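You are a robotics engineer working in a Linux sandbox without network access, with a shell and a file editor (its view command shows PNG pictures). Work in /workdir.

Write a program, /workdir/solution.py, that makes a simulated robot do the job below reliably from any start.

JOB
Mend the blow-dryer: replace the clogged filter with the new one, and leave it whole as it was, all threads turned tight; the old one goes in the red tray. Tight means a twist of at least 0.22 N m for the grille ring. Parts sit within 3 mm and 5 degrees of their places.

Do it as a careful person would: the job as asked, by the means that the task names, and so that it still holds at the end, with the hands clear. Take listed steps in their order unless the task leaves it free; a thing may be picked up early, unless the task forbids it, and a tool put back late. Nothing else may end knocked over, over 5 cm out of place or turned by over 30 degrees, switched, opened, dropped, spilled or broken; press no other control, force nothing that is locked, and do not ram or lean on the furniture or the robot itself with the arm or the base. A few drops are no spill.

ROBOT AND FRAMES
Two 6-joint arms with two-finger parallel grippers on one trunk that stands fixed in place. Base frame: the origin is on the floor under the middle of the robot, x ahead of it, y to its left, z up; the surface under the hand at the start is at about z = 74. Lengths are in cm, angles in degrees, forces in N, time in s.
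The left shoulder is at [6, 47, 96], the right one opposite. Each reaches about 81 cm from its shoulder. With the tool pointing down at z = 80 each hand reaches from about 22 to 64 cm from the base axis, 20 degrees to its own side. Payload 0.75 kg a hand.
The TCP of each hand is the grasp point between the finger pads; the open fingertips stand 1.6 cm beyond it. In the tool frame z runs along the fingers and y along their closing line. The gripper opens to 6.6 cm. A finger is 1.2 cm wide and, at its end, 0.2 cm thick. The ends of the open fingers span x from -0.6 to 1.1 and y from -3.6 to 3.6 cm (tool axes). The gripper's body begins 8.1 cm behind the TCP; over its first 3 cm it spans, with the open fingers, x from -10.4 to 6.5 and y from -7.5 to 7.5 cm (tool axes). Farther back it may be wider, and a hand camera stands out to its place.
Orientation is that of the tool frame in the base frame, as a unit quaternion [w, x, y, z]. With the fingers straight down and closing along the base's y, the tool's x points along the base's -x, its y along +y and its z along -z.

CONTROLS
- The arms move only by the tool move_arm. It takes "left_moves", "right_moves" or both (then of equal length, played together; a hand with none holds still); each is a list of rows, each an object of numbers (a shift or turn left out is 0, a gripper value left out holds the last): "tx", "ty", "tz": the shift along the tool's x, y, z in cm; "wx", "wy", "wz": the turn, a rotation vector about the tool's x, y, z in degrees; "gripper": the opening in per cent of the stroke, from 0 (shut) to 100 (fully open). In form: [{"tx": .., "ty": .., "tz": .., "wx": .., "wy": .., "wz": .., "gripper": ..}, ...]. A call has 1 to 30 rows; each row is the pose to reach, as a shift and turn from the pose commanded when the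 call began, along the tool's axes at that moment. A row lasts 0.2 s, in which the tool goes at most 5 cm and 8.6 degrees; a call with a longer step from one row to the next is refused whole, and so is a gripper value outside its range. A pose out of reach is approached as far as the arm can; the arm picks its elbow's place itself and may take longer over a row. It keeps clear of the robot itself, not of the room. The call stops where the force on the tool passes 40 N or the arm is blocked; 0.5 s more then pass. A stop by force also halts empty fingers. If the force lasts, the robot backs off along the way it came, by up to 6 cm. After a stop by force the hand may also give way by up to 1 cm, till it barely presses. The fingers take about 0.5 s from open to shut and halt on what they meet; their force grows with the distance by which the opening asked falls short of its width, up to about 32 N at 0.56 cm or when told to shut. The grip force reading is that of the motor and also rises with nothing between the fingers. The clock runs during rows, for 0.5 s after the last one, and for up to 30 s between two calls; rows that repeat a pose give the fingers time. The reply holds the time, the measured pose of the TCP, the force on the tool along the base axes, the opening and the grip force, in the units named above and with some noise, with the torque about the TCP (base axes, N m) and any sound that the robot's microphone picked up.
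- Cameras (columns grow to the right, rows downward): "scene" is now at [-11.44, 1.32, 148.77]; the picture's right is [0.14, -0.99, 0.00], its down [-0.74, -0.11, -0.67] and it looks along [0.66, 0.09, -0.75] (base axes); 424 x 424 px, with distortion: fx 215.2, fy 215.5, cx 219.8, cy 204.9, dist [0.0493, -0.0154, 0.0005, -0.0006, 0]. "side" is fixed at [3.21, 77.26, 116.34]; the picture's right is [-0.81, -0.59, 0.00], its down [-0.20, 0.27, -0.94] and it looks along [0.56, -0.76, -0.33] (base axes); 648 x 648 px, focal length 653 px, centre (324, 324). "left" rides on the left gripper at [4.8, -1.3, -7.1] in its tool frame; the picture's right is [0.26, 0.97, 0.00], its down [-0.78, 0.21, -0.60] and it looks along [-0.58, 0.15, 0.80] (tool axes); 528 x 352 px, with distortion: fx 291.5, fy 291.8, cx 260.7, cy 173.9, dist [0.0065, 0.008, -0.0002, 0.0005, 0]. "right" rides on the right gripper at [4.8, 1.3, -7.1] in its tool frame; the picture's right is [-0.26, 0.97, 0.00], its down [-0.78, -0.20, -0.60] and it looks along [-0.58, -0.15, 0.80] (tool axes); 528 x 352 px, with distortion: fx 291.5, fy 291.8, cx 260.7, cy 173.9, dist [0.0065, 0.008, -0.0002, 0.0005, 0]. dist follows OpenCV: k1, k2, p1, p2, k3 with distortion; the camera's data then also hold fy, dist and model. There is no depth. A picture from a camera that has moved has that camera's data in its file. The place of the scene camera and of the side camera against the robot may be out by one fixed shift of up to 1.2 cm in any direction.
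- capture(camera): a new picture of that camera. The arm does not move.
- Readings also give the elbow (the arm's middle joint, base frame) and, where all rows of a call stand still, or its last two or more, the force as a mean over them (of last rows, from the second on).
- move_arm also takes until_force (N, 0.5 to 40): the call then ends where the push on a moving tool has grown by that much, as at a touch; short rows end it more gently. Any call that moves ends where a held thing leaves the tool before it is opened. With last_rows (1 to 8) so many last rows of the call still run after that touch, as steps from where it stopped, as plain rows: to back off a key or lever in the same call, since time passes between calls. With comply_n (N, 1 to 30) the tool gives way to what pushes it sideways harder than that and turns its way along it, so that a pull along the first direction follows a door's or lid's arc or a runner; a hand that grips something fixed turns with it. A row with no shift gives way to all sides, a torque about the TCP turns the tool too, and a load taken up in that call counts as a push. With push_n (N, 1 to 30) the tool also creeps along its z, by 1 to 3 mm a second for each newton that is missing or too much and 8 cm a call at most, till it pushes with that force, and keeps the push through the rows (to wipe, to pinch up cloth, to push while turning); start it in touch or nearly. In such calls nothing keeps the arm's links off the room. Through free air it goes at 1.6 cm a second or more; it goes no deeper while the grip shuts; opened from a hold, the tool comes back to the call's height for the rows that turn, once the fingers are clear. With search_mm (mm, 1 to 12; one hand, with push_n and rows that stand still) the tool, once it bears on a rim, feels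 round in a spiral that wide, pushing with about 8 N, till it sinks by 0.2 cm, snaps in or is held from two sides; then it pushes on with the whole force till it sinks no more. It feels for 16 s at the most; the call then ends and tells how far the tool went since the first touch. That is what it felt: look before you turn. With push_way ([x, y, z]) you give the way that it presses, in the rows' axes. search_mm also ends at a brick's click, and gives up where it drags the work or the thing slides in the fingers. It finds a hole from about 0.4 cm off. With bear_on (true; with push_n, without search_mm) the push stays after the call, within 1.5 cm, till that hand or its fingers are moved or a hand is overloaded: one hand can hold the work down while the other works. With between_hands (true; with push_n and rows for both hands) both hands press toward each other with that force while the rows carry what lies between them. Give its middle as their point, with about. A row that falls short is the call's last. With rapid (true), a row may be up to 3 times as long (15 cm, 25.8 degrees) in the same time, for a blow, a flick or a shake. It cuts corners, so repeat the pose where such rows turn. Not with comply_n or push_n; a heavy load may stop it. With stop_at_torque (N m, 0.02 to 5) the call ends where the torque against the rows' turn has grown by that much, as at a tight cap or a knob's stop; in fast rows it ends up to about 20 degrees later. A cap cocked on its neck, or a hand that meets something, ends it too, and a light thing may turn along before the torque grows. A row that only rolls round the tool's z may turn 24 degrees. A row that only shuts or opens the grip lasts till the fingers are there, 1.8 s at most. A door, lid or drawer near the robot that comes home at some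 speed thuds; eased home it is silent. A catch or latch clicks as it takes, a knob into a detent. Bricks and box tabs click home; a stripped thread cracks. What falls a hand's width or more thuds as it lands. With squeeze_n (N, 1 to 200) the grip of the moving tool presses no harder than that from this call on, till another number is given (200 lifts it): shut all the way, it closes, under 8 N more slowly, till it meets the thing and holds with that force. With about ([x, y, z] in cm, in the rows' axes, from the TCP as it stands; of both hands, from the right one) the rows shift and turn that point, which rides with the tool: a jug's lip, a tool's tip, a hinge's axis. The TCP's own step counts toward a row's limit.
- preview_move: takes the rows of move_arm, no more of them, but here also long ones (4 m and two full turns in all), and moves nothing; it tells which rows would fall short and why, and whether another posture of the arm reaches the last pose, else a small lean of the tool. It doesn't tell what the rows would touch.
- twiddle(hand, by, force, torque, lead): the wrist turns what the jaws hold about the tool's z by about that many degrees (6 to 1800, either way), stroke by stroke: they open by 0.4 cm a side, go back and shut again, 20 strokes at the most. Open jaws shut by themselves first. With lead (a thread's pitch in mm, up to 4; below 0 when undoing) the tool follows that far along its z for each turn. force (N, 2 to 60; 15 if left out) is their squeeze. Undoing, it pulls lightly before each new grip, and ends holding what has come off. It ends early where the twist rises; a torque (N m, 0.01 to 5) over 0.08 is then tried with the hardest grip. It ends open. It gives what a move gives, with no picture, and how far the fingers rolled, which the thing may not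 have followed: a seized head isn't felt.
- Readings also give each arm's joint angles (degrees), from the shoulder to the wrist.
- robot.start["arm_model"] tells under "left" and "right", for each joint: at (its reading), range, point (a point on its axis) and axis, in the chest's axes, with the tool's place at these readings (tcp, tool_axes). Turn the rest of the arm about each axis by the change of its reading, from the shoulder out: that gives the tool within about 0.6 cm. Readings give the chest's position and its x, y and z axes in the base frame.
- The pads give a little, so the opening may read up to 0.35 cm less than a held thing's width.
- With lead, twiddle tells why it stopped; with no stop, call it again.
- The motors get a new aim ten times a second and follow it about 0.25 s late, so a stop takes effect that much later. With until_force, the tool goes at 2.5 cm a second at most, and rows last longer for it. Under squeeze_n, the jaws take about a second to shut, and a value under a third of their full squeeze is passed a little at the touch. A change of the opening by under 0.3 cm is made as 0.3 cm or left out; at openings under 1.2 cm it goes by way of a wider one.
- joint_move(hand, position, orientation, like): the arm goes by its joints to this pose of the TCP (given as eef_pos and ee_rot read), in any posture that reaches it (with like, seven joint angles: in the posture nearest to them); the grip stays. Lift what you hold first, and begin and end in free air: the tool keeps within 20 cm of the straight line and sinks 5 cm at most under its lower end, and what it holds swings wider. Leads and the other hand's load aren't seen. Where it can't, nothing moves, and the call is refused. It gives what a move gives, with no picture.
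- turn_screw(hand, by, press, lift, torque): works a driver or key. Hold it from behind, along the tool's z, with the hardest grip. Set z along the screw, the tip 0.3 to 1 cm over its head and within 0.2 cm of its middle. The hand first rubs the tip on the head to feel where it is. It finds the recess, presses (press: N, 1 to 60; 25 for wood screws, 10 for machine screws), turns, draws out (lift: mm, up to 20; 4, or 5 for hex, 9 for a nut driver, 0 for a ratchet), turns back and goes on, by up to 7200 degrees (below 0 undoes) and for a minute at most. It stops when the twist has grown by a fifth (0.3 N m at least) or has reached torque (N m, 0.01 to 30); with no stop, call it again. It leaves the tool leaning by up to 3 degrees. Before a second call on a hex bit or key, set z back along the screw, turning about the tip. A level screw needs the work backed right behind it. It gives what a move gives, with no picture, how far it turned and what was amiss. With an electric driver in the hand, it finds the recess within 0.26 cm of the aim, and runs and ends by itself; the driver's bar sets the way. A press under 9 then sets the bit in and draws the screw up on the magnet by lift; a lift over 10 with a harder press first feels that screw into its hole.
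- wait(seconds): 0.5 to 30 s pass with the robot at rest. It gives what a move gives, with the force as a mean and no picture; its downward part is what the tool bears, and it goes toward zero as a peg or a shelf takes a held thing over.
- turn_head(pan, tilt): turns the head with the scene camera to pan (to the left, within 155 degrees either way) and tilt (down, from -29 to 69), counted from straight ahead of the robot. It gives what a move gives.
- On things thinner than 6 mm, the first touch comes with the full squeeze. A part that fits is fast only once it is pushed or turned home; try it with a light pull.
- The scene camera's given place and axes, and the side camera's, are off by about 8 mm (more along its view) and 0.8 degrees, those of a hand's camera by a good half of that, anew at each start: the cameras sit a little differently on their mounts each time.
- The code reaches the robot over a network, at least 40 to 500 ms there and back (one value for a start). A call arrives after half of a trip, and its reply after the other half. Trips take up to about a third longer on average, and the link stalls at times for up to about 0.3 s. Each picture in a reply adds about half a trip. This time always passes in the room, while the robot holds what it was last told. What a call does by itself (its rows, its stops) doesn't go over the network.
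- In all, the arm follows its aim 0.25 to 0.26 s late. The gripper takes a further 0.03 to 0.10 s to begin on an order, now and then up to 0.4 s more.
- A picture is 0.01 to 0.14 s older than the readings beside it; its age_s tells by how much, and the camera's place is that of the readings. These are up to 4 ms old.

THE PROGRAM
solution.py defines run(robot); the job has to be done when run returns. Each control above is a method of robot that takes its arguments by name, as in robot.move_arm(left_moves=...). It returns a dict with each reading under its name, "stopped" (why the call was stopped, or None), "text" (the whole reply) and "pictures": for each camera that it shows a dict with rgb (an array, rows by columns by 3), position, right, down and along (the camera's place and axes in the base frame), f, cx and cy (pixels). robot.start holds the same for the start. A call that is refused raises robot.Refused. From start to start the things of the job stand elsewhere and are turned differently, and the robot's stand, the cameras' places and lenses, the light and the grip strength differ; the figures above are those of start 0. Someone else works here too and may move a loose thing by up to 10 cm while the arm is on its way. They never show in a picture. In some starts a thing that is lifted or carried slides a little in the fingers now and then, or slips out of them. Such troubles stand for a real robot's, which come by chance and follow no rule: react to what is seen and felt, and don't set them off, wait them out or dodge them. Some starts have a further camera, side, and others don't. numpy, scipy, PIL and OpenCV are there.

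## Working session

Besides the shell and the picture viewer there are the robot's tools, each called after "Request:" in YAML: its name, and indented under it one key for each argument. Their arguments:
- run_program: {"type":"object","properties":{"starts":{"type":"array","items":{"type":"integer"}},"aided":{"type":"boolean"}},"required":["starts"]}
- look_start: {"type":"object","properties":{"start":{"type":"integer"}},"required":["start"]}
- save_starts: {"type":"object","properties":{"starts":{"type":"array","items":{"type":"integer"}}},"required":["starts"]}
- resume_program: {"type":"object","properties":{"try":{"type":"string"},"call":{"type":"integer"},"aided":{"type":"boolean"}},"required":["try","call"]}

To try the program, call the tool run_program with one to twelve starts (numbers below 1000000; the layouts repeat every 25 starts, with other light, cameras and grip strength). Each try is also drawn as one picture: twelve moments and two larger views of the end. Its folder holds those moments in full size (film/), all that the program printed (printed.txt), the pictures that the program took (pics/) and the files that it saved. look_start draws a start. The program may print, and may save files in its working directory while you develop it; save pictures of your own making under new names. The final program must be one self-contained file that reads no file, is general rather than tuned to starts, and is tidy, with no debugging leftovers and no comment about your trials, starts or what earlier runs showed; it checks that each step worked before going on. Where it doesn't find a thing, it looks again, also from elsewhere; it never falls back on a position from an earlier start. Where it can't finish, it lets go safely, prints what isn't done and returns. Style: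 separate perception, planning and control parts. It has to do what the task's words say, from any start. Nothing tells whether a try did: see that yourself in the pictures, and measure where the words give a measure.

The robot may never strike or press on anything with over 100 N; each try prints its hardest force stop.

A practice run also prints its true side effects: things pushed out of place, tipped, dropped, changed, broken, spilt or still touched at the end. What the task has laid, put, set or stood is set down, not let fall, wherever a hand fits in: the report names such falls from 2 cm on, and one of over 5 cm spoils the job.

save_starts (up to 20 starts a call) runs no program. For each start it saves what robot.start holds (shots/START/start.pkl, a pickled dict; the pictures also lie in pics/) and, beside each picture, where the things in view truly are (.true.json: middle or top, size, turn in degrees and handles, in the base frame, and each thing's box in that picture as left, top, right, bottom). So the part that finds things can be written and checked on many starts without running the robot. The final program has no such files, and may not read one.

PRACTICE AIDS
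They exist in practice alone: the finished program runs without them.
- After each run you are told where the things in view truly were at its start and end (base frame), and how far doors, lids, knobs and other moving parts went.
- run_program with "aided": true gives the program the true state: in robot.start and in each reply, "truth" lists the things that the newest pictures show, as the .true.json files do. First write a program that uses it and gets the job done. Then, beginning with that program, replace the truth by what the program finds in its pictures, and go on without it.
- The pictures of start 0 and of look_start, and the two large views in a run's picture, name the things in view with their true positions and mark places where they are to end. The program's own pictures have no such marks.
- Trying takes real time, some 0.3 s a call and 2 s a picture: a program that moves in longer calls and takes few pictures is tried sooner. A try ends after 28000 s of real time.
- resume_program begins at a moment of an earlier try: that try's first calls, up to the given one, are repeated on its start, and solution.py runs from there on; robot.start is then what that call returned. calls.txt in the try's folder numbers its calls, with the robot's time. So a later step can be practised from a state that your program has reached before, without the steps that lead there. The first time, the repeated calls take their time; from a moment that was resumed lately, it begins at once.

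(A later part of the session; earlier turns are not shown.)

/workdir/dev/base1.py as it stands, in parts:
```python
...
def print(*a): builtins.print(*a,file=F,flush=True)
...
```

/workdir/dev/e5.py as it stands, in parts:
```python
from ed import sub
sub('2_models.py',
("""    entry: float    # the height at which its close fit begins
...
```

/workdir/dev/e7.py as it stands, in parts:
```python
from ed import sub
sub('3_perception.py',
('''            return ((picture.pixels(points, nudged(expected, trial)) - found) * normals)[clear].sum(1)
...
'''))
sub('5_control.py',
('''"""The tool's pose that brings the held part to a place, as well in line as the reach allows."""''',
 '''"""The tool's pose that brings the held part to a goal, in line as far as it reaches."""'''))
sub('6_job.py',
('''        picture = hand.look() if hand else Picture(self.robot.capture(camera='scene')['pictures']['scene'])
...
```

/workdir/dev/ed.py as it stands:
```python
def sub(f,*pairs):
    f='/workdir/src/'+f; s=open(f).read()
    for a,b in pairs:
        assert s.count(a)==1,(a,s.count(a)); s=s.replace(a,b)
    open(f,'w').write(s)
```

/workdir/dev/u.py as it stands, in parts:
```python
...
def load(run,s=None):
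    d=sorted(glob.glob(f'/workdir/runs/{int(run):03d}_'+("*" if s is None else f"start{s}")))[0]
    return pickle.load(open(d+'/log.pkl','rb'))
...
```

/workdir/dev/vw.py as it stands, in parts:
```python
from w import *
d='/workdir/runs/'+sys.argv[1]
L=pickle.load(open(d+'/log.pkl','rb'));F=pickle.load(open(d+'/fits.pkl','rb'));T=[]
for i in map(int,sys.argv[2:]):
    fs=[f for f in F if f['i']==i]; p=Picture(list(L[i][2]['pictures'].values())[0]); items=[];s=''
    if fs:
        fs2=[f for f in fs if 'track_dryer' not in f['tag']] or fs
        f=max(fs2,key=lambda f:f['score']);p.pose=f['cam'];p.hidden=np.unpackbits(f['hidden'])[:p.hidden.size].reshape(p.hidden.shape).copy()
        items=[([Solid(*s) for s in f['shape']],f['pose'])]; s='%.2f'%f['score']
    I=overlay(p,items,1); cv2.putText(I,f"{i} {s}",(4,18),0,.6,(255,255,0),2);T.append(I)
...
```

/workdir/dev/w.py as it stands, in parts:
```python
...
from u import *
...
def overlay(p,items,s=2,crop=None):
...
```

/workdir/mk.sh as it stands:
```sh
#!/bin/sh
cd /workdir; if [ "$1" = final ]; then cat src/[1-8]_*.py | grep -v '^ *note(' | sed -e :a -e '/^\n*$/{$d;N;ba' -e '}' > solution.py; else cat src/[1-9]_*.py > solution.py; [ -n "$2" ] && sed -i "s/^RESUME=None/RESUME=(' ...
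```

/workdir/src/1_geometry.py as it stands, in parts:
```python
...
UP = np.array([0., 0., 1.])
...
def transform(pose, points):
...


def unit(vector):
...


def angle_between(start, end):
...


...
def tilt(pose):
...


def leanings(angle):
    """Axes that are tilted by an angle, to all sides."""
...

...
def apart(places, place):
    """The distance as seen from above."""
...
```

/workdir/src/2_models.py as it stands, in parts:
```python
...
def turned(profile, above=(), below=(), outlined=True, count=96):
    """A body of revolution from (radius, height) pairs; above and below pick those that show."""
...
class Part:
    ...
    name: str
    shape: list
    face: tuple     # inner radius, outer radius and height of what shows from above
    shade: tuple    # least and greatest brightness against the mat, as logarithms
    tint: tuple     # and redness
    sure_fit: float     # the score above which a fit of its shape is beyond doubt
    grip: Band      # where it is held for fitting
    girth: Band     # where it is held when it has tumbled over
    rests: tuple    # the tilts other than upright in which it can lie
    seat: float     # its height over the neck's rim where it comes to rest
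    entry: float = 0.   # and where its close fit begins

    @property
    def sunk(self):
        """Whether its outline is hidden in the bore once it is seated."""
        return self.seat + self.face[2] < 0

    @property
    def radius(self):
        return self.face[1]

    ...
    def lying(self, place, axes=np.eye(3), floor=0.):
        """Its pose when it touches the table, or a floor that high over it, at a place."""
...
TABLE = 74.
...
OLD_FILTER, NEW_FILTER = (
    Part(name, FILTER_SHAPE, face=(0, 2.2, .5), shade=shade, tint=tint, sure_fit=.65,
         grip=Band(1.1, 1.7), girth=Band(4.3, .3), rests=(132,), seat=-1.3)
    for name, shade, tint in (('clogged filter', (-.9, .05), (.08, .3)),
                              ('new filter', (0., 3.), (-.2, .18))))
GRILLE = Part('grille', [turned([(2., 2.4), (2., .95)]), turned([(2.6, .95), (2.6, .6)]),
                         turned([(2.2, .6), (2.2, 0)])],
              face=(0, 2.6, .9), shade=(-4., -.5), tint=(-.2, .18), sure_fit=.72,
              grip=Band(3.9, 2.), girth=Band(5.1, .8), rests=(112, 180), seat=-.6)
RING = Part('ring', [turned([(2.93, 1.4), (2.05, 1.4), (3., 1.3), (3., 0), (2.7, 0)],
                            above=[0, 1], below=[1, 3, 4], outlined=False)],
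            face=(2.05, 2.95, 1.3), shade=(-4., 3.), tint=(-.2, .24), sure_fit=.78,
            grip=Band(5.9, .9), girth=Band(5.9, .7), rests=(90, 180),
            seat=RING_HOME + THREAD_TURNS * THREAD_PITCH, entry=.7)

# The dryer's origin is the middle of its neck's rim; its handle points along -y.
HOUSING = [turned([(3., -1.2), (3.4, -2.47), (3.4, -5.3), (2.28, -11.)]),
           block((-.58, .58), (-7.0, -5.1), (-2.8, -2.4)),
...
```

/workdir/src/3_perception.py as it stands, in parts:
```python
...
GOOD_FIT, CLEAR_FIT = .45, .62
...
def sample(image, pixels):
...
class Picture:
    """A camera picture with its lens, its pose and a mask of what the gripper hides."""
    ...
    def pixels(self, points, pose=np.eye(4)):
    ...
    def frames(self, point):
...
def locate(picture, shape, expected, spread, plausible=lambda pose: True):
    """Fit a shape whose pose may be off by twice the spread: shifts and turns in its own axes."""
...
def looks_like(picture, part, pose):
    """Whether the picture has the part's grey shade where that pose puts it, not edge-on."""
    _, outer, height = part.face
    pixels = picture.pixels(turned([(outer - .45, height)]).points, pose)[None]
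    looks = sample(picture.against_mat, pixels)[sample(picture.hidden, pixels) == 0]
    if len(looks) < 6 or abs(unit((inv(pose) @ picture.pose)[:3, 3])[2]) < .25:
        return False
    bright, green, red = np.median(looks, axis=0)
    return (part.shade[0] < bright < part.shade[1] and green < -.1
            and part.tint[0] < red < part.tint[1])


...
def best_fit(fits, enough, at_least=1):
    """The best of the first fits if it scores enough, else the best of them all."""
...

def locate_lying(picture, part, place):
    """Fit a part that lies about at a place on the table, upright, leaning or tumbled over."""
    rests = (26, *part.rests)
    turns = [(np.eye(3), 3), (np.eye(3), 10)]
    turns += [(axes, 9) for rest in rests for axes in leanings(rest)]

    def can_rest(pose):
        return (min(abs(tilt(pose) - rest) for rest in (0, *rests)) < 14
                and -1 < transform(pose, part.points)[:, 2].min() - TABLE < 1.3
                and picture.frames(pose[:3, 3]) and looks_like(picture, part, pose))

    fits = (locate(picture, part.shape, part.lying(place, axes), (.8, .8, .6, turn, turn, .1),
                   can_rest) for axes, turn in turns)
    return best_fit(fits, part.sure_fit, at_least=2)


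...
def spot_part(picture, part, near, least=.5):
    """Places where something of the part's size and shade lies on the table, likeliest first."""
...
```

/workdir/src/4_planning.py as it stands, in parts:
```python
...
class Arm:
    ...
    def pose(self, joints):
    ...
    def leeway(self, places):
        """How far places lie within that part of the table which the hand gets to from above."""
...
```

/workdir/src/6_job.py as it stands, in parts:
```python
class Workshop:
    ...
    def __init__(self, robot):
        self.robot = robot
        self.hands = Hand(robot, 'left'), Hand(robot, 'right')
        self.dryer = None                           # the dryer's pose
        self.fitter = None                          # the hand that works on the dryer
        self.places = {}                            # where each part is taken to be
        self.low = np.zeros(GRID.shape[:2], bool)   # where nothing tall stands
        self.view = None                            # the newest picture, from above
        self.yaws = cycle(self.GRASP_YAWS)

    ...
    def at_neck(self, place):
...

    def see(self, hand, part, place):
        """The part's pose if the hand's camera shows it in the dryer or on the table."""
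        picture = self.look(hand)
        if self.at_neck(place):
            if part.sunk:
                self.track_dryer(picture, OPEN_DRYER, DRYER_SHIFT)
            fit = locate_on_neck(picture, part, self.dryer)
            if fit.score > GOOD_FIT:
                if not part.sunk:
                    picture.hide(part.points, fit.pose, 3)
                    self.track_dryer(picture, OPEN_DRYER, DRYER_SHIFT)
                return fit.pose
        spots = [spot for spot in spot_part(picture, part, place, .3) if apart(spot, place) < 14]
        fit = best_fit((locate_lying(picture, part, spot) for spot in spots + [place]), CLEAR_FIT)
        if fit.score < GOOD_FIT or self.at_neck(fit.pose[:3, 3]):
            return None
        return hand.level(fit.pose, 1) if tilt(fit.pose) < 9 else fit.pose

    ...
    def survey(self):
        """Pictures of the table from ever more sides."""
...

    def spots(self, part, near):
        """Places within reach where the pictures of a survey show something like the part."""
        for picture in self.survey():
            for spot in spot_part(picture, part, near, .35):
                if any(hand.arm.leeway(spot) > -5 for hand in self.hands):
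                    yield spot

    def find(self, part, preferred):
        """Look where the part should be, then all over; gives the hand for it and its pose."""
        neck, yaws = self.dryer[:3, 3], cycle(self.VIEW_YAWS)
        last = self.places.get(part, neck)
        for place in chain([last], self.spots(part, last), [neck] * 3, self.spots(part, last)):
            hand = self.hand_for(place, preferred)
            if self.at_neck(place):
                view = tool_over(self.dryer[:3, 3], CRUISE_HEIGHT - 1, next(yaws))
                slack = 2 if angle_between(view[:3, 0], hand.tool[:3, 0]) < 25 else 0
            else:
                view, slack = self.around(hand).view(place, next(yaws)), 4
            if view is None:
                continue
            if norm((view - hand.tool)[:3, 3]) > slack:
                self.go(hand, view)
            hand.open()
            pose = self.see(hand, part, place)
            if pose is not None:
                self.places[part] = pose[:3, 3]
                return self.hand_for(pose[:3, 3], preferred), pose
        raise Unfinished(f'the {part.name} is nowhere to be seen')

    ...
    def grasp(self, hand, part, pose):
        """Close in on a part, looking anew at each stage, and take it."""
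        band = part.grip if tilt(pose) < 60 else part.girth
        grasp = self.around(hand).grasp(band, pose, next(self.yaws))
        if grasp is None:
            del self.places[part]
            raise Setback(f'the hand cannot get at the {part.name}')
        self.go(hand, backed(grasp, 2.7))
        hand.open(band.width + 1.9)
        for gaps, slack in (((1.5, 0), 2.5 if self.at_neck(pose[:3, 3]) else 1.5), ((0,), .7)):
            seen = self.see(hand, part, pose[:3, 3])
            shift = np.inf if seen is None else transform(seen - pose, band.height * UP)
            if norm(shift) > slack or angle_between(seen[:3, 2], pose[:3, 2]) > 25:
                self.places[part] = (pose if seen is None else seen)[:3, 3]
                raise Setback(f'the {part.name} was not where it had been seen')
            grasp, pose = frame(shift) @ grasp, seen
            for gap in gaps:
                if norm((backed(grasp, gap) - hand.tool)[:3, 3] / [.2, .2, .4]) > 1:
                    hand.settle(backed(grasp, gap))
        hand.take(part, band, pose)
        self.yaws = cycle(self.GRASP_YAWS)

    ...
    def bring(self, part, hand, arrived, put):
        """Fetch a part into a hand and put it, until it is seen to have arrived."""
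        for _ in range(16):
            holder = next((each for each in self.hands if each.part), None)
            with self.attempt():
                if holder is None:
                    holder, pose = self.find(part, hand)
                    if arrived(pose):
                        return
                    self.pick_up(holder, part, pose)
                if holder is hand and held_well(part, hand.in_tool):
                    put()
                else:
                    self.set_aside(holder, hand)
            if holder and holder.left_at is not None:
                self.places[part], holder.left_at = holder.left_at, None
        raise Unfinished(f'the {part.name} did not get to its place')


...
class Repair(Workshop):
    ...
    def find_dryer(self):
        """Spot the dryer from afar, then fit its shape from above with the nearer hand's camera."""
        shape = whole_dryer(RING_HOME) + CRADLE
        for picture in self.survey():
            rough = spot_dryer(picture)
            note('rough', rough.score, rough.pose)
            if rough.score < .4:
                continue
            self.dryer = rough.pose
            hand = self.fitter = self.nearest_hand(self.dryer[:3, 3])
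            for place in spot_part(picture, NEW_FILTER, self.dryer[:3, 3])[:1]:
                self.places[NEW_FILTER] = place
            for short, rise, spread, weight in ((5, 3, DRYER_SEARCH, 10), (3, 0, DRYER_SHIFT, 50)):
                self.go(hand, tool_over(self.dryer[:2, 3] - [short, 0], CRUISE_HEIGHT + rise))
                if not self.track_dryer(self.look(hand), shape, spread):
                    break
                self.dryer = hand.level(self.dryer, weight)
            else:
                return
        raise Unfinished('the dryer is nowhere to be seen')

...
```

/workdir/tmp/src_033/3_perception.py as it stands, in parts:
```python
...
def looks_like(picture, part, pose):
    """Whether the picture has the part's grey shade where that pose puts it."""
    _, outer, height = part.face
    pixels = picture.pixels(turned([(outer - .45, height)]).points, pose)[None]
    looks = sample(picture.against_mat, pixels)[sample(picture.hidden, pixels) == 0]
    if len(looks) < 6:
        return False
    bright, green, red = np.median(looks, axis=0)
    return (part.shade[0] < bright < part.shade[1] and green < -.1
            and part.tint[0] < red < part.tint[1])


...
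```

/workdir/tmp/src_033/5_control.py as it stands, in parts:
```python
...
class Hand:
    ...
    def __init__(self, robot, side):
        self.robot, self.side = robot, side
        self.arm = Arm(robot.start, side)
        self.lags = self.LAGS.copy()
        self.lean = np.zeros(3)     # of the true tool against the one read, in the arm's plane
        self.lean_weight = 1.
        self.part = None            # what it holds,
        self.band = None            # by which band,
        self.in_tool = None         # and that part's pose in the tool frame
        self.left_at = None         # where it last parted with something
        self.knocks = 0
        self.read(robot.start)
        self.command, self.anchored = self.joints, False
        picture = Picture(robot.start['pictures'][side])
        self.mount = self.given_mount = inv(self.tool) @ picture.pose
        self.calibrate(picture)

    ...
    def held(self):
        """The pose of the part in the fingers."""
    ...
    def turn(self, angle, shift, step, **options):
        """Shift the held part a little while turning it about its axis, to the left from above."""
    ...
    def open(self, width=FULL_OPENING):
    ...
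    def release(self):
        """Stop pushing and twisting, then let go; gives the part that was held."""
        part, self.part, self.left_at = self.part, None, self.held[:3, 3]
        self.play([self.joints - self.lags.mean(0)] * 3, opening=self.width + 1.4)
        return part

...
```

Request:
run_program:
  starts: [309,406,436,466]
  aided: true

```text
start 309: the program ran to its end; ended at 621 s after 228 calls; force stops 0; side effects: none; picture: runs/035_start309/film.png
truly, at the start (base frame, cm): new filter middle [58.7, 27.0, 75.2], turned -107.0 degrees; black grille middle [53.1, 15.0, 89.1], turned -90.0 degrees; grille ring middle [53.1, 15.0, 88.4], turned -90.0 degrees; scrap top [55.1, -13.0, 74.4], turned -90.0 degrees; wood-handled spoon middle [40.1, 11.0, 74.4], turned -82.0 degrees; cream dryer housing middle [53.1, 9.4, 81.7], turned -90.0 degrees; red tray middle [55.1, -13.0, 75.3], turned -90.0 degrees
truly, at the end (base frame, cm): new filter middle [57.1, 26.7, 75.2], turned -108.0 degrees; black grille middle [53.2, 14.8, 89.4], turned -91.0 degrees; grille ring middle [35.4, 21.2, 77.0], turned 129.0 degrees; scrap top [55.1, -13.0, 74.4], turned -90.0 degrees; cream dryer housing middle [53.1, 9.3, 81.8], turned -90.0 degrees; wood-handled spoon middle [40.1, 11.0, 74.4], turned -82.0 degrees; red tray middle [55.1, -13.0, 75.3], turned -90.0 degrees
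Setback: the ring slipped out of the fingers.
Setback: the ring slipped out of the fingers.
Setback: the ring was not where it had been seen.
Setback: the ring was not where it had been seen.
Setback: the ring was not where it had been seen.
Setback: the ring was not where it had been seen.
Setback: the ring was not where it had been seen.
Setback: the ring was not where it had been seen.
Setback: the ring was not where it had been seen.
Setback: the ring was not where it had been seen.
Setback: the ring was not where it had been seen.
Setback: the ring was not where it had been seen.
Setback: the ring was not where it had been seen.
Setback: the ring was not where it had been seen.
Setback: the ring was not where it had been seen.
Setback: the ring was not where it had been seen.
FAIL the ring did not get to its place

start 406: the program ran to its end; ended at 501 s after 182 calls; force stops 0; side effects: none; picture: runs/035_start406/film.png
truly, at the start (base frame, cm): new filter middle [54.9, 31.7, 75.2], turned 99.0 degrees; black grille middle [53.1, 15.0, 89.1], turned -90.0 degrees; grille ring middle [53.1, 15.0, 88.4], turned -90.0 degrees; scrap top [55.1, -13.0, 74.4], turned -90.0 degrees; cream dryer housing middle [53.1, 9.4, 81.7], turned -90.0 degrees; wood-handled spoon middle [40.1, 11.0, 74.4], turned -82.0 degrees; red tray middle [55.1, -13.0, 75.3], turned -90.0 degrees
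truly, at the end (base frame, cm): new filter middle [54.9, 31.7, 75.2], turned 99.0 degrees; black grille middle [53.2, 15.1, 89.4], turned -90.0 degrees; grille ring middle [34.8, 28.7, 77.0], turned 142.0 degrees; scrap top [55.1, -13.0, 74.4], turned -90.0 degrees; cream dryer housing middle [53.1, 9.5, 82.0], turned -90.0 degrees; wood-handled spoon middle [40.1, 11.0, 74.4], turned -82.0 degrees; red tray middle [55.1, -13.0, 75.3], turned -90.0 degrees
Setback: the ring slipped out of the fingers.
Setback: the ring was not where it had been seen.
Setback: the ring was not where it had been seen.
Setback: the ring was not where it had been seen.
Setback: the ring was not where it had been seen.
Setback: the ring was not where it had been seen.
Setback: the ring was not where it had been seen.
Setback: the ring was not where it had been seen.
Setback: the ring was not where it had been seen.
Setback: the ring was not where it had been seen.
Setback: the ring was not where it had been seen.
Setback: the ring was not where it had been seen.
Setback: the ring was not where it had been seen.
Setback: the ring was not where it had been seen.
Setback: the ring was not where it had been seen.
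Setback: the ring was not where it had been seen.
FAIL the ring did not get to its place

start 436: the program ran to its end; ended at 1470 s after 650 calls; force stops 0; side effects: none; picture: runs/035_start436/film.png
truly, at the start (base frame, cm): new filter middle [52.7, 35.5, 75.2], turned -11.0 degrees; black grille middle [53.1, 15.0, 89.1], turned -90.0 degrees; grille ring middle [53.1, 15.0, 88.4], turned -90.0 degrees; scrap top [55.1, -13.0, 74.4], turned -90.0 degrees; wood-handled spoon middle [40.1, 11.0, 74.4], turned -82.0 degrees; cream dryer housing middle [53.1, 9.4, 81.7], turned -90.0 degrees; red tray middle [55.1, -13.0, 75.3], turned -90.0 degrees
truly, at the end (base frame, cm): new filter middle [60.5, 36.1, 75.2], turned -15.0 degrees; black grille middle [53.6, 15.0, 89.4], turned -91.0 degrees; grille ring middle [37.5, 33.9, 77.0], turned -32.0 degrees; scrap top [55.1, -13.0, 74.4], turned -90.0 degrees; cream dryer housing middle [53.2, 9.4, 81.9], turned -91.0 degrees; wood-handled spoon middle [40.1, 11.0, 74.4], turned -82.0 degrees; red tray middle [55.1, -13.0, 75.3], turned -90.0 degrees
Setback: the ring slipped out of the fingers.
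Setback: the ring was not where it had been seen.
Setback: the ring was not where it had been seen.
Setback: the ring was not where it had been seen.
Setback: the ring was not where it had been seen.
Setback: the ring was not where it had been seen.
Setback: the ring was not where it had been seen.
Setback: the ring was not where it had been seen.
Setback: the ring was not where it had been seen.
Setback: the ring was not where it had been seen.
Setback: the ring was not where it had been seen.
Setback: the ring was not where it had been seen.
Setback: the ring was not where it had been seen.
Setback: the ring was not where it had been seen.
Setback: the ring was not where it had been seen.
Setback: the ring was not where it had been seen.
Setback: the ring was not where it had been seen.
FAIL the ring did not get to its place

start 466: the program ran to its end; ended at 758 s after 310 calls; force stops 0; side effects: none; picture: runs/035_start466/film.png
truly, at the start (base frame, cm): new filter middle [48.0, 21.6, 75.2], turned 98.0 degrees; black grille middle [48.1, 10.0, 89.1], turned -90.0 degrees; grille ring middle [48.1, 10.0, 88.4], turned -90.0 degrees; scrap top [50.1, -18.0, 74.4], turned -90.0 degrees; cream dryer housing middle [48.1, 4.4, 81.7], turned -90.0 degrees; wood-handled spoon middle [35.1, 6.0, 74.4], turned -82.0 degrees; red tray middle [50.1, -18.0, 75.3], turned -90.0 degrees; leaflet middle [68.8, 12.7, 87.3], turned -86.0 degrees
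truly, at the end (base frame, cm): new filter middle [48.0, 21.6, 75.2], turned 98.0 degrees; black grille middle [48.3, 10.1, 89.4], turned -91.0 degrees; grille ring middle [34.0, 33.0, 77.0], turned 158.0 degrees; scrap top [50.1, -18.0, 74.4], turned -90.0 degrees; red tray middle [50.1, -18.0, 75.3], turned -90.0 degrees; cream dryer housing middle [48.1, 4.5, 82.0], turned -91.0 degrees; wood-handled spoon middle [35.1, 6.0, 74.4], turned -82.0 degrees
Setback: the ring slipped out of the fingers.
Setback: the ring was not where it had been seen.
Setback: the ring was not where it had been seen.
Setback: the ring was not where it had been seen.
Setback: the ring was not where it had been seen.
Setback: the ring was not where it had been seen.
Setback: the ring was not where it had been seen.
Setback: the ring was not where it had been seen.
Setback: the ring was not where it had been seen.
Setback: the ring was not where it had been seen.
Setback: the ring was not where it had been seen.
Setback: the ring was not where it had been seen.
Setback: the ring was not where it had been seen.
Setback: the ring was not where it had been seen.
Setback: the ring was not where it had been seen.
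Setback: the ring was not where it had been seen.
Setback: the ring was not where it had been seen.
FAIL the ring did not get to its place
```

```bash
cd /workdir; cat > dev/fl.py <<'E'
from w import *
import collections
for d in sorted(glob.glob(f'/workdir/runs/{sys.argv[1]}*')):
    L=pickle.load(open(d+'/log.pkl','rb'));F=pickle.load(open(d+'/fits.pkl','rb'))
    T={};TT=[]
    for l in L:
        for t in l[2].get('truth') or []: T[t['name']]=dict(t,at=len(TT))
        TT.append(dict(T))
    by=collections.defaultdict(list)
    for f in F:
        if ('locate_lying' in f['tag'] or 'locate_held' in f['tag']) and len(f['shape'])==1 and 'close_dryer' in f['tag']: by[f['i']].append(f)
    print('\n==',d[-8:]); last=None
    for i,fs in list(by.items())[:int(sys.argv[2])]:
        f=max(fs,key=lambda f:f['score']);r=TT[i]['grille ring'];c=transform(f['pose'],.7*UP)
        kind='H' if 'held' in f['tag'] else 'G' if 'grasp' in f['tag'] else 'F'
        if (r['centre'],r['tilt'])!=last: last=(r['centre'],r['tilt']); print('\n  true',*last,end=': ')
        print(f"{i}{kind} {f['score']:.2f} t{tilt(f['pose']):.0f} az{np.degrees(np.arctan2(f['pose'][1,2],f['pose'][0,2])):.0f} e{norm(c-r['centre']):.1f}",end=' | ')
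E
cd dev; python fl.py 035 11
```

```text
== start309

  true [43.9, 26.5, 74.7] 180: 87F 0.81 t180 az34 e0.3 | 89G 0.58 t176 az99 e0.5 | 96G 0.61 t177 az73 e0.5 | 
  true [43.2, 26.1, 77.1] 179: 99H 0.73 t175 az111 e0.4 | 
  true [34.4, 27.7, 82.2] 87: 103H 0.69 t88 az55 e1.4 | 
  true [34.0, 28.4, 77.0] 90: 114F 0.52 t90 az56 e0.4 | 116G 0.00 t0 az0 e2.4 | 119F 0.54 t90 az55 e0.4 | 121G 0.00 t0 az0 e2.4 | 124F 0.55 t90 az57 e0.6 | 126G 0.00 t0 az0 e2.4 | 
== start406

  true [38.5, 24.3, 74.7] 180: 87F 0.80 t179 az24 e0.5 | 
  true [38.5, 24.3, 74.8] 178: 89G 0.58 t31 az19 e0.8 | 
  true [38.6, 24.3, 74.7] 180: 92F 0.78 t178 az31 e0.5 | 
  true [38.6, 24.3, 74.8] 178: 94G 0.57 t31 az18 e0.7 | 
  true [38.7, 24.3, 74.7] 180: 97F 0.78 t179 az29 e0.5 | 
  true [38.7, 24.3, 74.8] 178: 99G 0.57 t177 az-104 e0.9 | 
  true [38.8, 24.1, 74.7] 180: 103G 0.55 t175 az-67 e1.0 | 
  true [38.7, 24.2, 77.3] 179: 106H 0.56 t178 az-95 e0.9 | 
  true [33.1, 29.8, 81.5] 93: 110H 0.68 t90 az59 e1.2 | 
  true [34.8, 28.7, 77.0] 90: 118F 0.47 t88 az53 e1.0 | 120G 0.00 t0 az0 e2.5 | 
== start436

  true [37.5, 33.9, 77.0] 90: 112F 0.32 t38 az85 e0.6 | 118F 0.27 t103 az-92 e23.8 | 124F 0.18 t94 az-37 e14.2 | 130F 0.39 t101 az-122 e1.5 | 140F 0.31 t89 az-133 e0.5 | 142F 0.00 t0 az0 e20.4 | 146F 0.36 t100 az-121 e1.0 | 164F 0.37 t27 az-84 e15.4 | 166F 0.00 t0 az0 e24.9 | 169F 0.24 t94 az40 e57.3 | 190F 0.24 t86 az-104 e1.3 | 
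== start466

  true [39.6, 28.4, 77.0] 90: 121F 0.68 t9 az-13 e10.2 | 123G 0.19 t82 az-127 e10.8 | 126F 0.00 t0 az0 e9.8 | 130F 0.48 t85 az-126 e1.3 | 132G 0.00 t0 az0 e2.9 | 135F 0.69 t11 az-31 e9.5 | 137G 0.20 t76 az-23 e10.4 | 139F 0.00 t0 az0 e9.5 | 145F 0.00 t0 az0 e19.6 | 153F 0.56 t98 az55 e4.4 | 155G 0.23 t103 az65 e7.5 | 
```

```bash
cd /workdir/dev && python vw.py 035_start309 89 96 103 114 116 119 && cp ../tmp/a.png ../tmp/b.png && python vw.py 035_start436 112 130 140 && cp ../tmp/a.png ../tmp/c.png && python vw.py 035_start466 121 130 132 && python -c "
import cv2,numpy as np
cv2.imwrite('/workdir/tmp/a.png',np.vstack([cv2.imread(f'/workdir/tmp/{n}.png') for n in 'bca']))"
```

```text
(no output)
```

View /workdir/tmp/a.png

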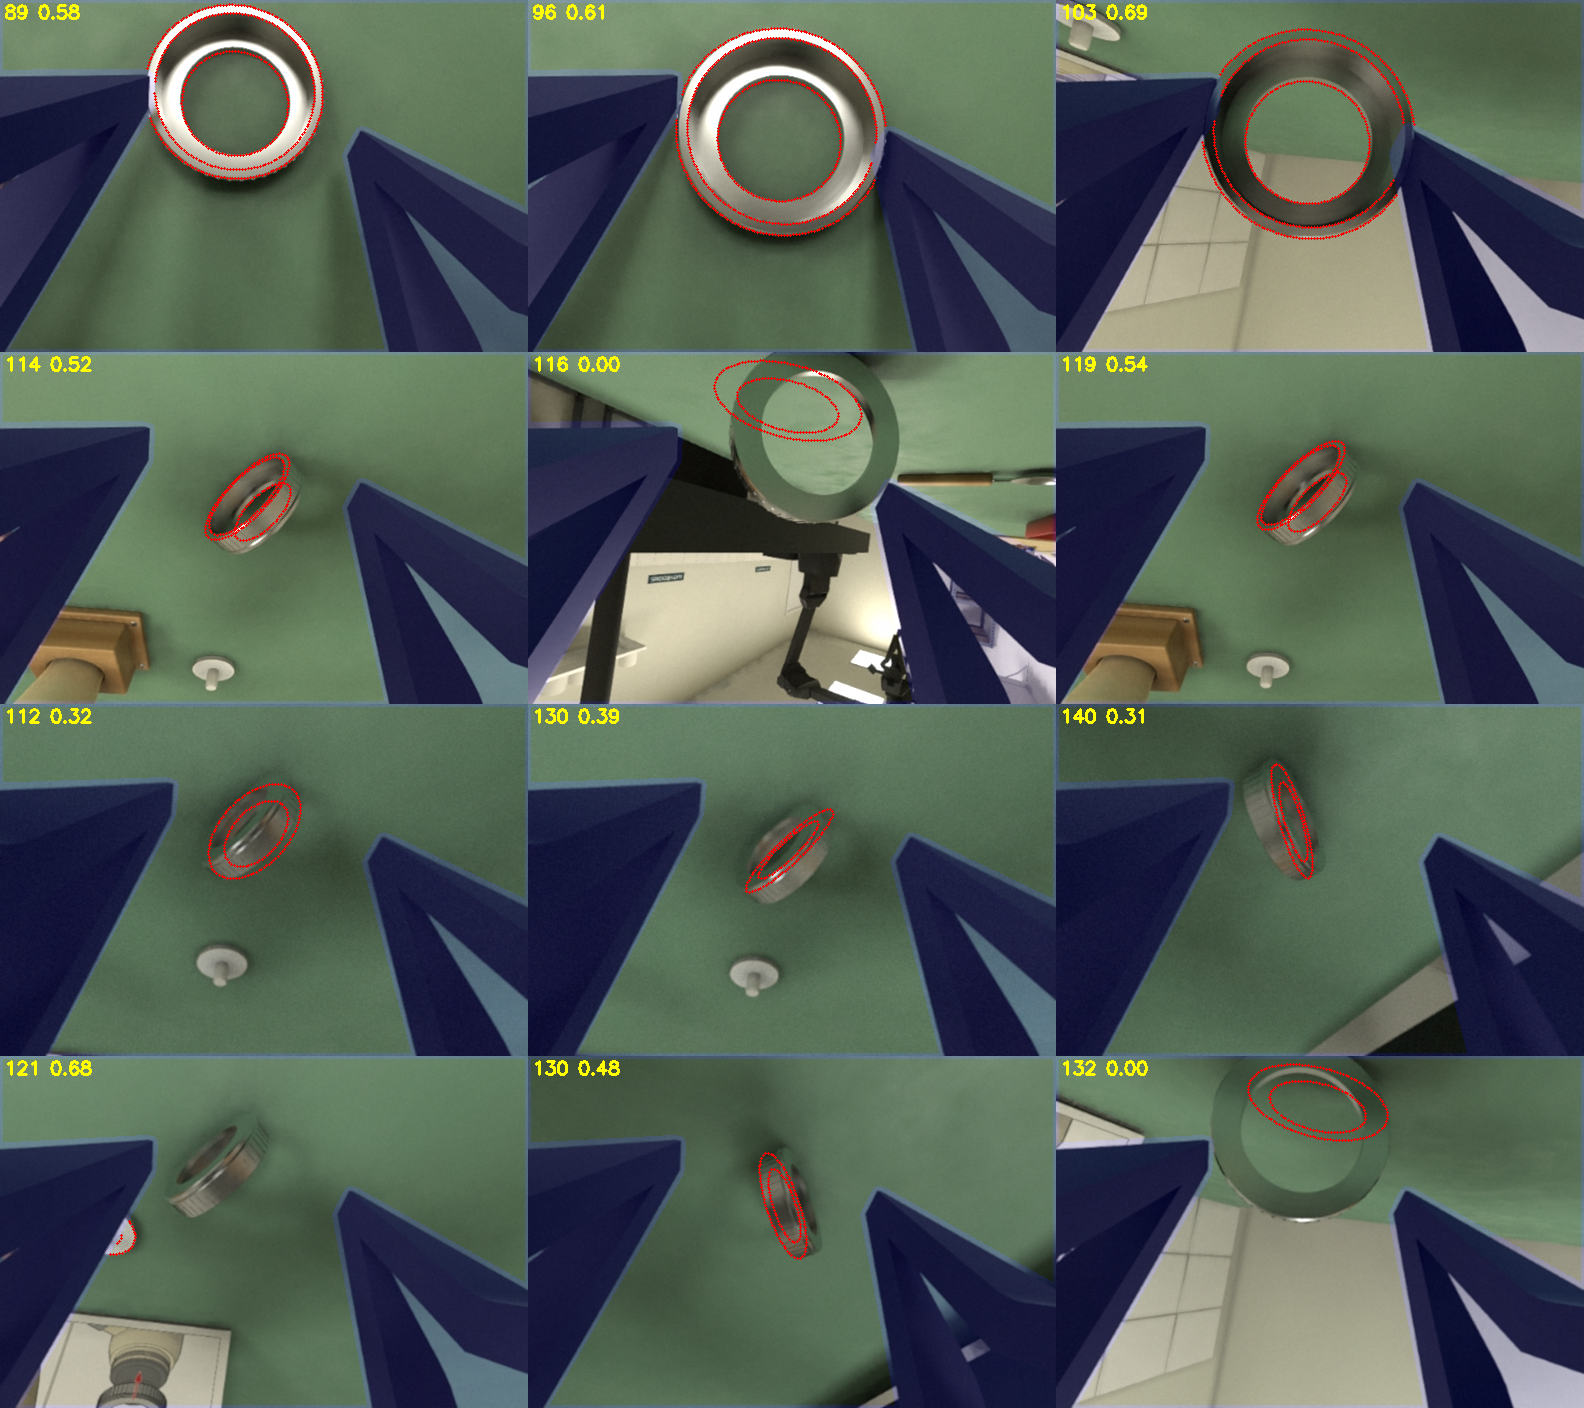

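```bash
cd /workdir/dev && cat > t8.py <<'E'
from w import *
import collections, multiprocessing as mp
D=[]
for d in sorted(glob.glob('/workdir/runs/035*')):
    L=pickle.load(open(d+'/log.pkl','rb'));F=pickle.load(open(d+'/fits.pkl','rb'))
    T={};TT=[]
    for l in L:
        for t in l[2].get('truth') or []: T[t['name']]=dict(t,at=len(TT))
        TT.append(dict(T))
    keys=set()
    for f in F:
        i=f['i'];r=TT[i].get('grille ring')
        if 'locate_lying' in f['tag'] and len(f['shape'])==1 and r['tilt']==90 and r['at']==i and norm(f['cam'][:3,3]-r['centre'])<19:
            key=tuple((f['cam'][:3,3]/3).round())
            if key in keys or len(keys)>5: continue
            keys.add(key); D.append(dict(run=d[-3:],i=i,pic=list(L[i][2]['pictures'].values())[0],cam=f['cam'],hidden=f['hidden'],c=np.array(r['centre']),yaw=r['yaw'],g='grasp' in f['tag']))
pickle.dump(D,open('/workdir/tmp/edge.pkl','wb'));print(len(D))
E
python t8.py; cat > t9.py <<'E'
from w import *
import multiprocessing as mp
D=pickle.load(open('/workdir/tmp/edge.pkl','rb'))
def P(k):
    x=D[k];p=Picture(x['pic']);p.pose=x['cam'];p.hidden=np.unpackbits(x['hidden'])[:p.hidden.size].reshape(p.hidden.shape).copy();return p
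S=[turned([(2.93, 1.4), (2.05, 1.4), (3., 1.3), (3., 0), (2.7, 0)],above=[0, 1], below=[3, 4], outlined=True)]
def job(k):
    x=D[k];p=P(k)
    def ok(pose): return abs(tilt(pose)-90)<12 and -1 < transform(pose, RING.points)[:, 2].min() - TABLE < 1.3
    fits=[locate(p,S,RING.lying(x['c'],a),(.8,.8,.6,9,9,.1),ok) for a in leanings(90)]
    return sorted(fits,key=lambda f:-f.score)
az=lambda f:round(np.degrees(np.arctan2(f.pose[1,2],f.pose[0,2])))
if __name__=='__main__':
    cv2.setNumThreads(1);T=[]
    for k,fits in enumerate(mp.Pool(2).map(job,range(len(D)))):
        x=D[k];f=fits[0];p=P(k)
        print(k,x['run'],x['i'],'G' if x['g'] else 'F',[(round(float(f.score),2),az(f)) for f in fits[:3]],'e%.1f'%norm(transform(f.pose,.7*UP)-x['c']),'view%.0f'%angle_between(f.pose[:3,2],p.pose[:3,3]-x['c']))
E
python t9.py
```

```text
22
0 309 114 F [(0.62, -124), (0.61, 57), (0.56, -126)] e1.1 view68
1 309 116 G [(0.78, 56), (0.77, 56), (0.43, 64)] e1.1 view21
2 309 119 F [(0.63, -124), (0.6, 57), (0.57, -126)] e1.0 view70
3 309 146 G [(0.53, 57), (0.46, 50), (0.44, -126)] e1.4 view171
4 309 209 F [(0.61, 47), (0.61, 47), (0.6, -135)] e0.5 view114
5 309 211 G [(0.79, 47), (0.79, 47), (0.47, -129)] e1.0 view22
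6 406 118 F [(0.65, 55), (0.63, 55), (0.61, -126)] e0.5 view104
7 406 120 G [(0.81, 54), (0.81, 54), (0.8, 54)] e1.6 view22
8 406 123 F [(0.61, 55), (0.58, 53), (0.58, -128)] e1.0 view111
9 406 125 G [(0.78, 54), (0.78, 54), (0.78, 54)] e1.5 view20
10 436 108 F [(0.72, -124), (0.59, 56), (0.56, -125)] e0.2 view110
11 436 112 F [(0.54, -122), (0.48, 56), (0.45, 54)] e0.4 view74
12 436 140 F [(0.63, -124), (0.63, -124), (0.46, 57)] e0.2 view74
13 436 190 F [(0.66, 55), (0.64, -126), (0.6, -123)] e0.5 view87
14 436 239 G [(0.64, -123), (0.64, -123), (0.61, -123)] e0.2 view22
15 436 260 G [(0.63, -124), (0.63, -123), (0.52, -120)] e0.1 view159
16 466 109 F [(0.75, -124), (0.73, -125), (0.6, 54)] e0.2 view113
17 466 111 G [(0.39, 52), (0.39, 52), (0.31, -131)] e1.3 view95
18 466 113 F [(0.0, 0), (0.0, 30), (0.0, 60)] e0.0 view89
19 466 117 F [(0.64, 53), (0.63, -127), (0.63, 54)] e0.8 view102
20 466 121 F [(0.54, -129), (0.54, 52), (0.52, -126)] e0.6 view77
21 466 123 G [(0.85, 49), (0.8, -129), (0.69, -130)] e0.3 view92
```

```bash
cd /workdir/dev && cat > t10.py <<'E'
from w import *
import collections
R=collections.defaultdict(list)
for d in sorted(glob.glob('/workdir/runs/02[2-6]*')+glob.glob('/workdir/runs/03[45]*')):
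    F=pickle.load(open(d+'/fits.pkl','rb')); L=pickle.load(open(d+'/log.pkl','rb'))
    by=collections.defaultdict(list)
    for f in F:
        for k in ('locate_lying','locate_held','locate_on_neck'):
            if k in f['tag']: by[f['i'],k].append(f)
    for (i,k),fs in by.items():
        f=max(fs,key=lambda f:f['score'])
        if f['score']<.6: continue
        part=RING if len(f['shape'])==1 else GRILLE if abs(f['shape'][0][0][0,0]-2)<.1 else NEW_FILTER
        p=Picture(list(L[i][2]['pictures'].values())[0]);p.pose=f['cam'];p.hidden=np.unpackbits(f['hidden'])[:p.hidden.size].reshape(p.hidden.shape).copy()
        px=p.pixels(turned([(part.face[1]-.45,part.face[2])]).points,f['pose'])[None]
        R[k,part.name].append((int((sample(p.hidden,px)==0).sum()),d[-12:],i))
for k in sorted(R): s=sorted(R[k]); print(k,len(s),[x[0] for x in s[:14]],s[0][1:])
E
python t10.py
```

```text
('locate_held', 'grille') 472 [68, 68, 69, 69, 71, 71, 71, 71, 71, 71, 71, 71, 71, 71] ('034_start413', 162)
('locate_held', 'new filter') 452 [46, 46, 47, 47, 47, 47, 48, 48, 49, 49, 49, 49, 49, 49] ('024_start321', 259)
('locate_held', 'ring') 598 [81, 81, 85, 85, 85, 85, 85, 85, 86, 86, 86, 86, 86, 86] ('026_start309', 50)
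('locate_lying', 'grille') 265 [48, 72, 74, 77, 81, 81, 81, 83, 83, 85, 87, 87, 88, 89] ('025_start444', 150)
('locate_lying', 'new filter') 518 [30, 38, 39, 42, 54, 61, 64, 66, 66, 66, 66, 66, 66, 66] ('023_start206', 121)
('locate_lying', 'ring') 345 [17, 21, 21, 26, 49, 50, 53, 56, 60, 63, 79, 82, 82, 83] ('035_start466', 111)
('locate_on_neck', 'grille') 283 [94, 96, 96, 96, 96, 96, 96, 96, 96, 96, 96, 96, 96, 96] ('026_start406', 172)
('locate_on_neck', 'new filter') 3 [70, 86, 96] ('034_start309', 145)
('locate_on_neck', 'ring') 152 [78, 93, 95, 96, 96, 96, 96, 96, 96, 96, 96, 96, 96, 96] ('026_start309', 384)
```

```bash
cd /workdir/dev && cat > e.py <<'E'
from ed import sub
sub('2_models.py',
('''    entry: float = 0.   # and where its close fit begins
''','''    entry: float = 0.   # and where its close fit begins
    mirrors: bool = False   # whether it may show the mat's green
'''),
('''entry=.7)
''','''entry=.7)
STANDING_RING = replace(RING, mirrors=True, shape=[
    replace(solid, below=solid.below[1:], outlined=True) for solid in RING.shape])
'''),
("rests=(132,)","rests=(26, 132)"),("rests=(112, 180)","rests=(26, 112, 180)"),("rests=(90, 180)","rests=(26, 90, 180)"),
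("in which it can lie","in which it can lean or lie"))
sub('3_perception.py',
('''    """Whether the picture has the part's grey shade where that pose puts it, not edge-on."""
''','''    """Whether the picture has the part's grey shade where that pose puts it."""
'''),
('''    if len(looks) < 6 or abs(unit((inv(pose) @ picture.pose)[:3, 3])[2]) < .25:
''','''    if len(looks) < pixels.shape[1] / 3:
'''),
("and green < -.1\n","and (green < -.1 or part.mirrors)\n"),
('''def locate_lying(picture, part, place):
    """Fit a part that lies about at a place on the table, upright, leaning or tumbled over."""
    rests = (26, *part.rests)
    turns = [(np.eye(3), 3), (np.eye(3), 10)]
    turns += [(axes, 9) for rest in rests for axes in leanings(rest)]

    def can_rest(pose):
        return (min(abs(tilt(pose) - rest) for rest in (0, *rests)) < 14
                and -1 < transform(pose, part.points)[:, 2].min() - TABLE < 1.3
                and picture.frames(pose[:3, 3]) and looks_like(picture, part, pose))

    fits = (locate(picture, part.shape, part.lying(place, axes), (.8, .8, .6, turn, turn, .1),
                   can_rest) for axes, turn in turns)
    return best_fit(fits, part.sure_fit, at_least=2)
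''','''def locate_resting(picture, part, expected, turn):
    """Fit a part that rests on the table about as expected, its tilt off by about that turn."""
    if part is RING and abs(tilt(expected) - 90) < 30:
        part = STANDING_RING

    def can_rest(pose):
        return (min(abs(tilt(pose) - rest) for rest in (0, *part.rests)) < 14
                and -1 < transform(pose, part.points)[:, 2].min() - TABLE < 1.3
                and picture.frames(pose[:3, 3]) and looks_like(picture, part, pose))

    return locate(picture, part.shape, expected, (.8, .8, .6, turn, turn, .1), can_rest)


def locate_lying(picture, part, place):
    """Fit a part that lies about at a place on the table, upright, leaning or tumbled over."""
    turns = [(np.eye(3), 3), (np.eye(3), 10)]
    turns += [(axes, 9) for rest in part.rests for axes in leanings(rest)]
    fits = (locate_resting(picture, part, part.lying(place, axes), turn) for axes, turn in turns)
    return best_fit(fits, part.sure_fit, at_least=2)


def locate_on_table(picture, part, expected):
    """Fit a part at or near an expected pose; one that has tumbled is first sought as it lay."""
    if tilt(expected) > 60:
        fit = locate_resting(picture, part, expected, 5)
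        if fit.score > GOOD_FIT:
            return fit
    place = expected[:3, 3]
    spots = [spot for spot in spot_part(picture, part, place, .3) if apart(spot, place) < 14]
    return best_fit((locate_lying(picture, part, spot) for spot in spots + [place]), CLEAR_FIT)
'''))
sub('5_control.py',
("# where it last parted with something","# the pose of what it last parted with"),
("self.part, None, self.held[:3, 3]","self.part, None, self.held"))
sub('6_job.py',
("self.places = {}                            # where each part is taken to be","self.poses = {}                             # how each part is taken to lie"),
("    def see(self, hand, part, place):","    def see(self, hand, part, expected):"),
('''        if self.at_neck(place):
            if part.sunk:''','''        if self.at_neck(expected[:3, 3]):
            if part.sunk:'''),
('''        spots = [spot for spot in spot_part(picture, part, place, .3) if apart(spot, place) < 14]
        fit = best_fit((locate_lying(picture, part, spot) for spot in spots + [place]), CLEAR_FIT)
''','''        fit = locate_on_table(picture, part, expected)
'''),
('''    def spots(self, part, near):
        """Places within reach where the pictures of a survey show something like the part."""
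        for picture in self.survey():
            for spot in spot_part(picture, part, near, .35):
                if any(hand.arm.leeway(spot) > -5 for hand in self.hands):
                    yield spot
''','''    def spots(self, part, near):
        """Poses within reach where the pictures of a survey show something like the part."""
        for picture in self.survey():
            for spot in spot_part(picture, part, near[:3, 3], .35):
                if any(hand.arm.leeway(spot) > -5 for hand in self.hands):
                    yield part.lying(spot)
'''),
('''        neck, yaws = self.dryer[:3, 3], cycle(self.VIEW_YAWS)
        last = self.places.get(part, neck)
        for place in chain([last], self.spots(part, last), [neck] * 3, self.spots(part, last)):
''','''        neck, yaws = self.dryer, cycle(self.VIEW_YAWS)
        last = self.poses.get(part, neck)
        for guess in chain([last], self.spots(part, last), [neck] * 3, self.spots(part, last)):
            place = guess[:3, 3]
'''),
('''            pose = self.see(hand, part, place)
            if pose is not None:
                self.places[part] = pose[:3, 3]
''','''            pose = self.see(hand, part, guess)
            if pose is not None:
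                self.poses[part] = pose
'''),
("del self.places[part]","del self.poses[part]"),
("seen = self.see(hand, part, pose[:3, 3])","seen = self.see(hand, part, pose)"),
("self.places[part] = (pose if seen is None else seen)[:3, 3]","self.poses[part] = pose if seen is None else seen"),
("2.5 if self.at_neck(pose[:3, 3]) else 1.5","2.5 if tilt(pose) > 14 else 1.5"),
("self.places[part], holder.left_at","self.poses[part], holder.left_at"),
("self.places[NEW_FILTER] = place","self.poses[NEW_FILTER] = NEW_FILTER.lying(place)"))
E
python e.py; grep -n "places\[" ../src/6_job.py; cat > t11.py <<'E'
from w import *
import collections, multiprocessing as mp
D=[]
for d in sorted(glob.glob('/workdir/runs/03[35]*')):
    L=pickle.load(open(d+'/log.pkl','rb'));F=pickle.load(open(d+'/fits.pkl','rb'))
    T={};TT=[]
    for l in L:
        for t in l[2].get('truth') or []: T[t['name']]=dict(t,at=len(TT))
        TT.append(dict(T))
    by=collections.defaultdict(list)
    for f in F:
        if 'locate_lying' in f['tag'] and len(f['shape'])==1: by[f['i']].append(f)
    keys=set()
    for i,fs in by.items():
        r=TT[i]['grille ring']
        if r['tilt']<5 and r['centre'][2]>70: continue
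        f=[f for f in fs if f['a'][0][3]==3][-1]
        key=tuple((f['cam'][:3,3]/4).round())
        if key in keys or len(keys)>7: continue
        keys.add(key); D.append(dict(run=d[-12:],i=i,pic=list(L[i][2]['pictures'].values())[0],cam=f['cam'],hidden=f['hidden'],c=np.array(r['centre']),tilt=r['tilt'],exp=f['expected']))
pickle.dump(D,open('/workdir/tmp/edge2.pkl','wb'));print(len(D))
E
python t11.py; cat > t12.py <<'E'
from w import *
import multiprocessing as mp
D=pickle.load(open('/workdir/tmp/edge2.pkl','rb'))
def P(k):
    x=D[k];p=Picture(x['pic']);p.pose=x['cam'];p.hidden=np.unpackbits(x['hidden'])[:p.hidden.size].reshape(p.hidden.shape).copy();return p
def job(k): return locate_on_table(P(k),RING,D[k]['exp'])
if __name__=='__main__':
    cv2.setNumThreads(1);A={'true':[],'FALSE':[],'missed':[]}
    for k,f in enumerate(mp.Pool(2).map(job,range(len(D)))):
        x=D[k];e=norm(transform(f.pose,.7*UP)-x['c']);near=norm(x['exp'][:3,3]-x['c'])<5
        if f.score>.45: A['true' if e<2.5 else 'FALSE'].append(f"{k}:{f.score:.2f}t{tilt(f.pose):.0f}"+(f"/{x['tilt']}" if e<2.5 else ''))
        elif near: A['missed'].append(f'{k}:{f.score:.2f}')
    for a in A: print(a,*A[a])
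E
time python t12.py
```

```text
81
true 33:0.75t179/180 50:0.80t179/180 51:0.81t180/180 52:0.58t176/180 53:0.61t177/180 54:0.59t88/90 55:0.78t88/90 56:0.62t90/90 57:0.55t89/90 58:0.81t178/180 59:0.58t31/178 60:0.78t178/180 61:0.55t175/180 62:0.46t92/90 63:0.51t89/90 64:0.59t90/90 67:0.72t89/90 68:0.54t91/90 70:0.54t92/90 71:0.62t92/90 75:0.63t81/90 78:0.58t90/90
FALSE 1:0.47t89 3:0.76t91 10:0.48t94 11:0.58t87 21:0.48t87 23:0.59t99 28:0.47t98 32:0.45t85 36:0.49t78 39:0.50t34 43:0.49t102 49:0.78t93
missed
real	2m12.133s
user	4m9.307s
sys	0m0.723s
```

```bash
cd /workdir/dev && cat > t13.py <<'E'
from t12 import *
if __name__=='__main__':
    cv2.setNumThreads(1);ks=[1,3,10,11,21,23,28,32,36,39,43,49];T=[]
    for k,f in zip(ks,mp.Pool(2).map(job,ks)):
        p=P(k);c=transform(f.pose,.7*UP)
        I=overlay(p,[(STANDING_RING.shape,f.pose)],1); q=np.clip(p.pixels(c),0,p.size).astype(int); I=cv2.copyMakeBorder(I,200,200,200,200,0)[200+q[1]-90:200+q[1]+90,200+q[0]-110:200+q[0]+110].copy()
        cv2.putText(I,f"{k} {f.score:.2f} d{apart(c,D[k]['exp'][:3,3]):.0f}",(4,18),0,.55,(255,255,0),2);T.append(I)
    cv2.imwrite('/workdir/tmp/a.png',np.vstack([np.hstack(T[i:i+6]) for i in (0,6)])[...,::-1])
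E
python t13.py
```

```text
(no output)
```

View /workdir/tmp/a.png

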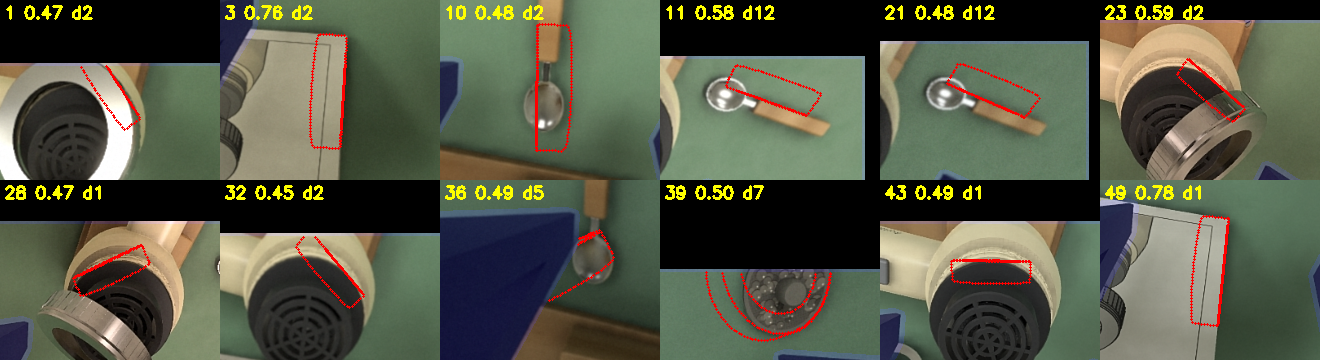

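```bash
cd /workdir/dev && cat > e.py <<'E'
from ed import sub
sub('3_perception.py',
('''def locate_lying(picture''','''def edge_on(picture, pose):
    """Whether the circles of a round part show as mere lines, which any straight edge matches."""
    return abs(unit((inv(pose) @ picture.pose)[:3, 3])[2]) < .2


def locate_lying(picture'''),
('''    return best_fit(fits, part.sure_fit, at_least=2)
''','''    telling = (fit for fit in fits if not edge_on(picture, fit.pose))
    return best_fit(telling, part.sure_fit, at_least=2)
'''))
E
python e.py; python t12.py; cd ..; ./mk.sh
```

```text
true 33:0.75t179/180 50:0.80t179/180 51:0.81t180/180 52:0.58t176/180 53:0.61t177/180 54:0.59t88/90 55:0.78t88/90 56:0.62t90/90 57:0.55t89/90 58:0.81t178/180 59:0.58t31/178 60:0.78t178/180 61:0.55t175/180 62:0.46t92/90 63:0.51t89/90 64:0.59t90/90 67:0.72t89/90 68:0.54t91/90 70:0.54t92/90 71:0.62t92/90 75:0.63t81/90 78:0.53t91/90
FALSE 39:0.50t34
missed
1755 solution.py
```

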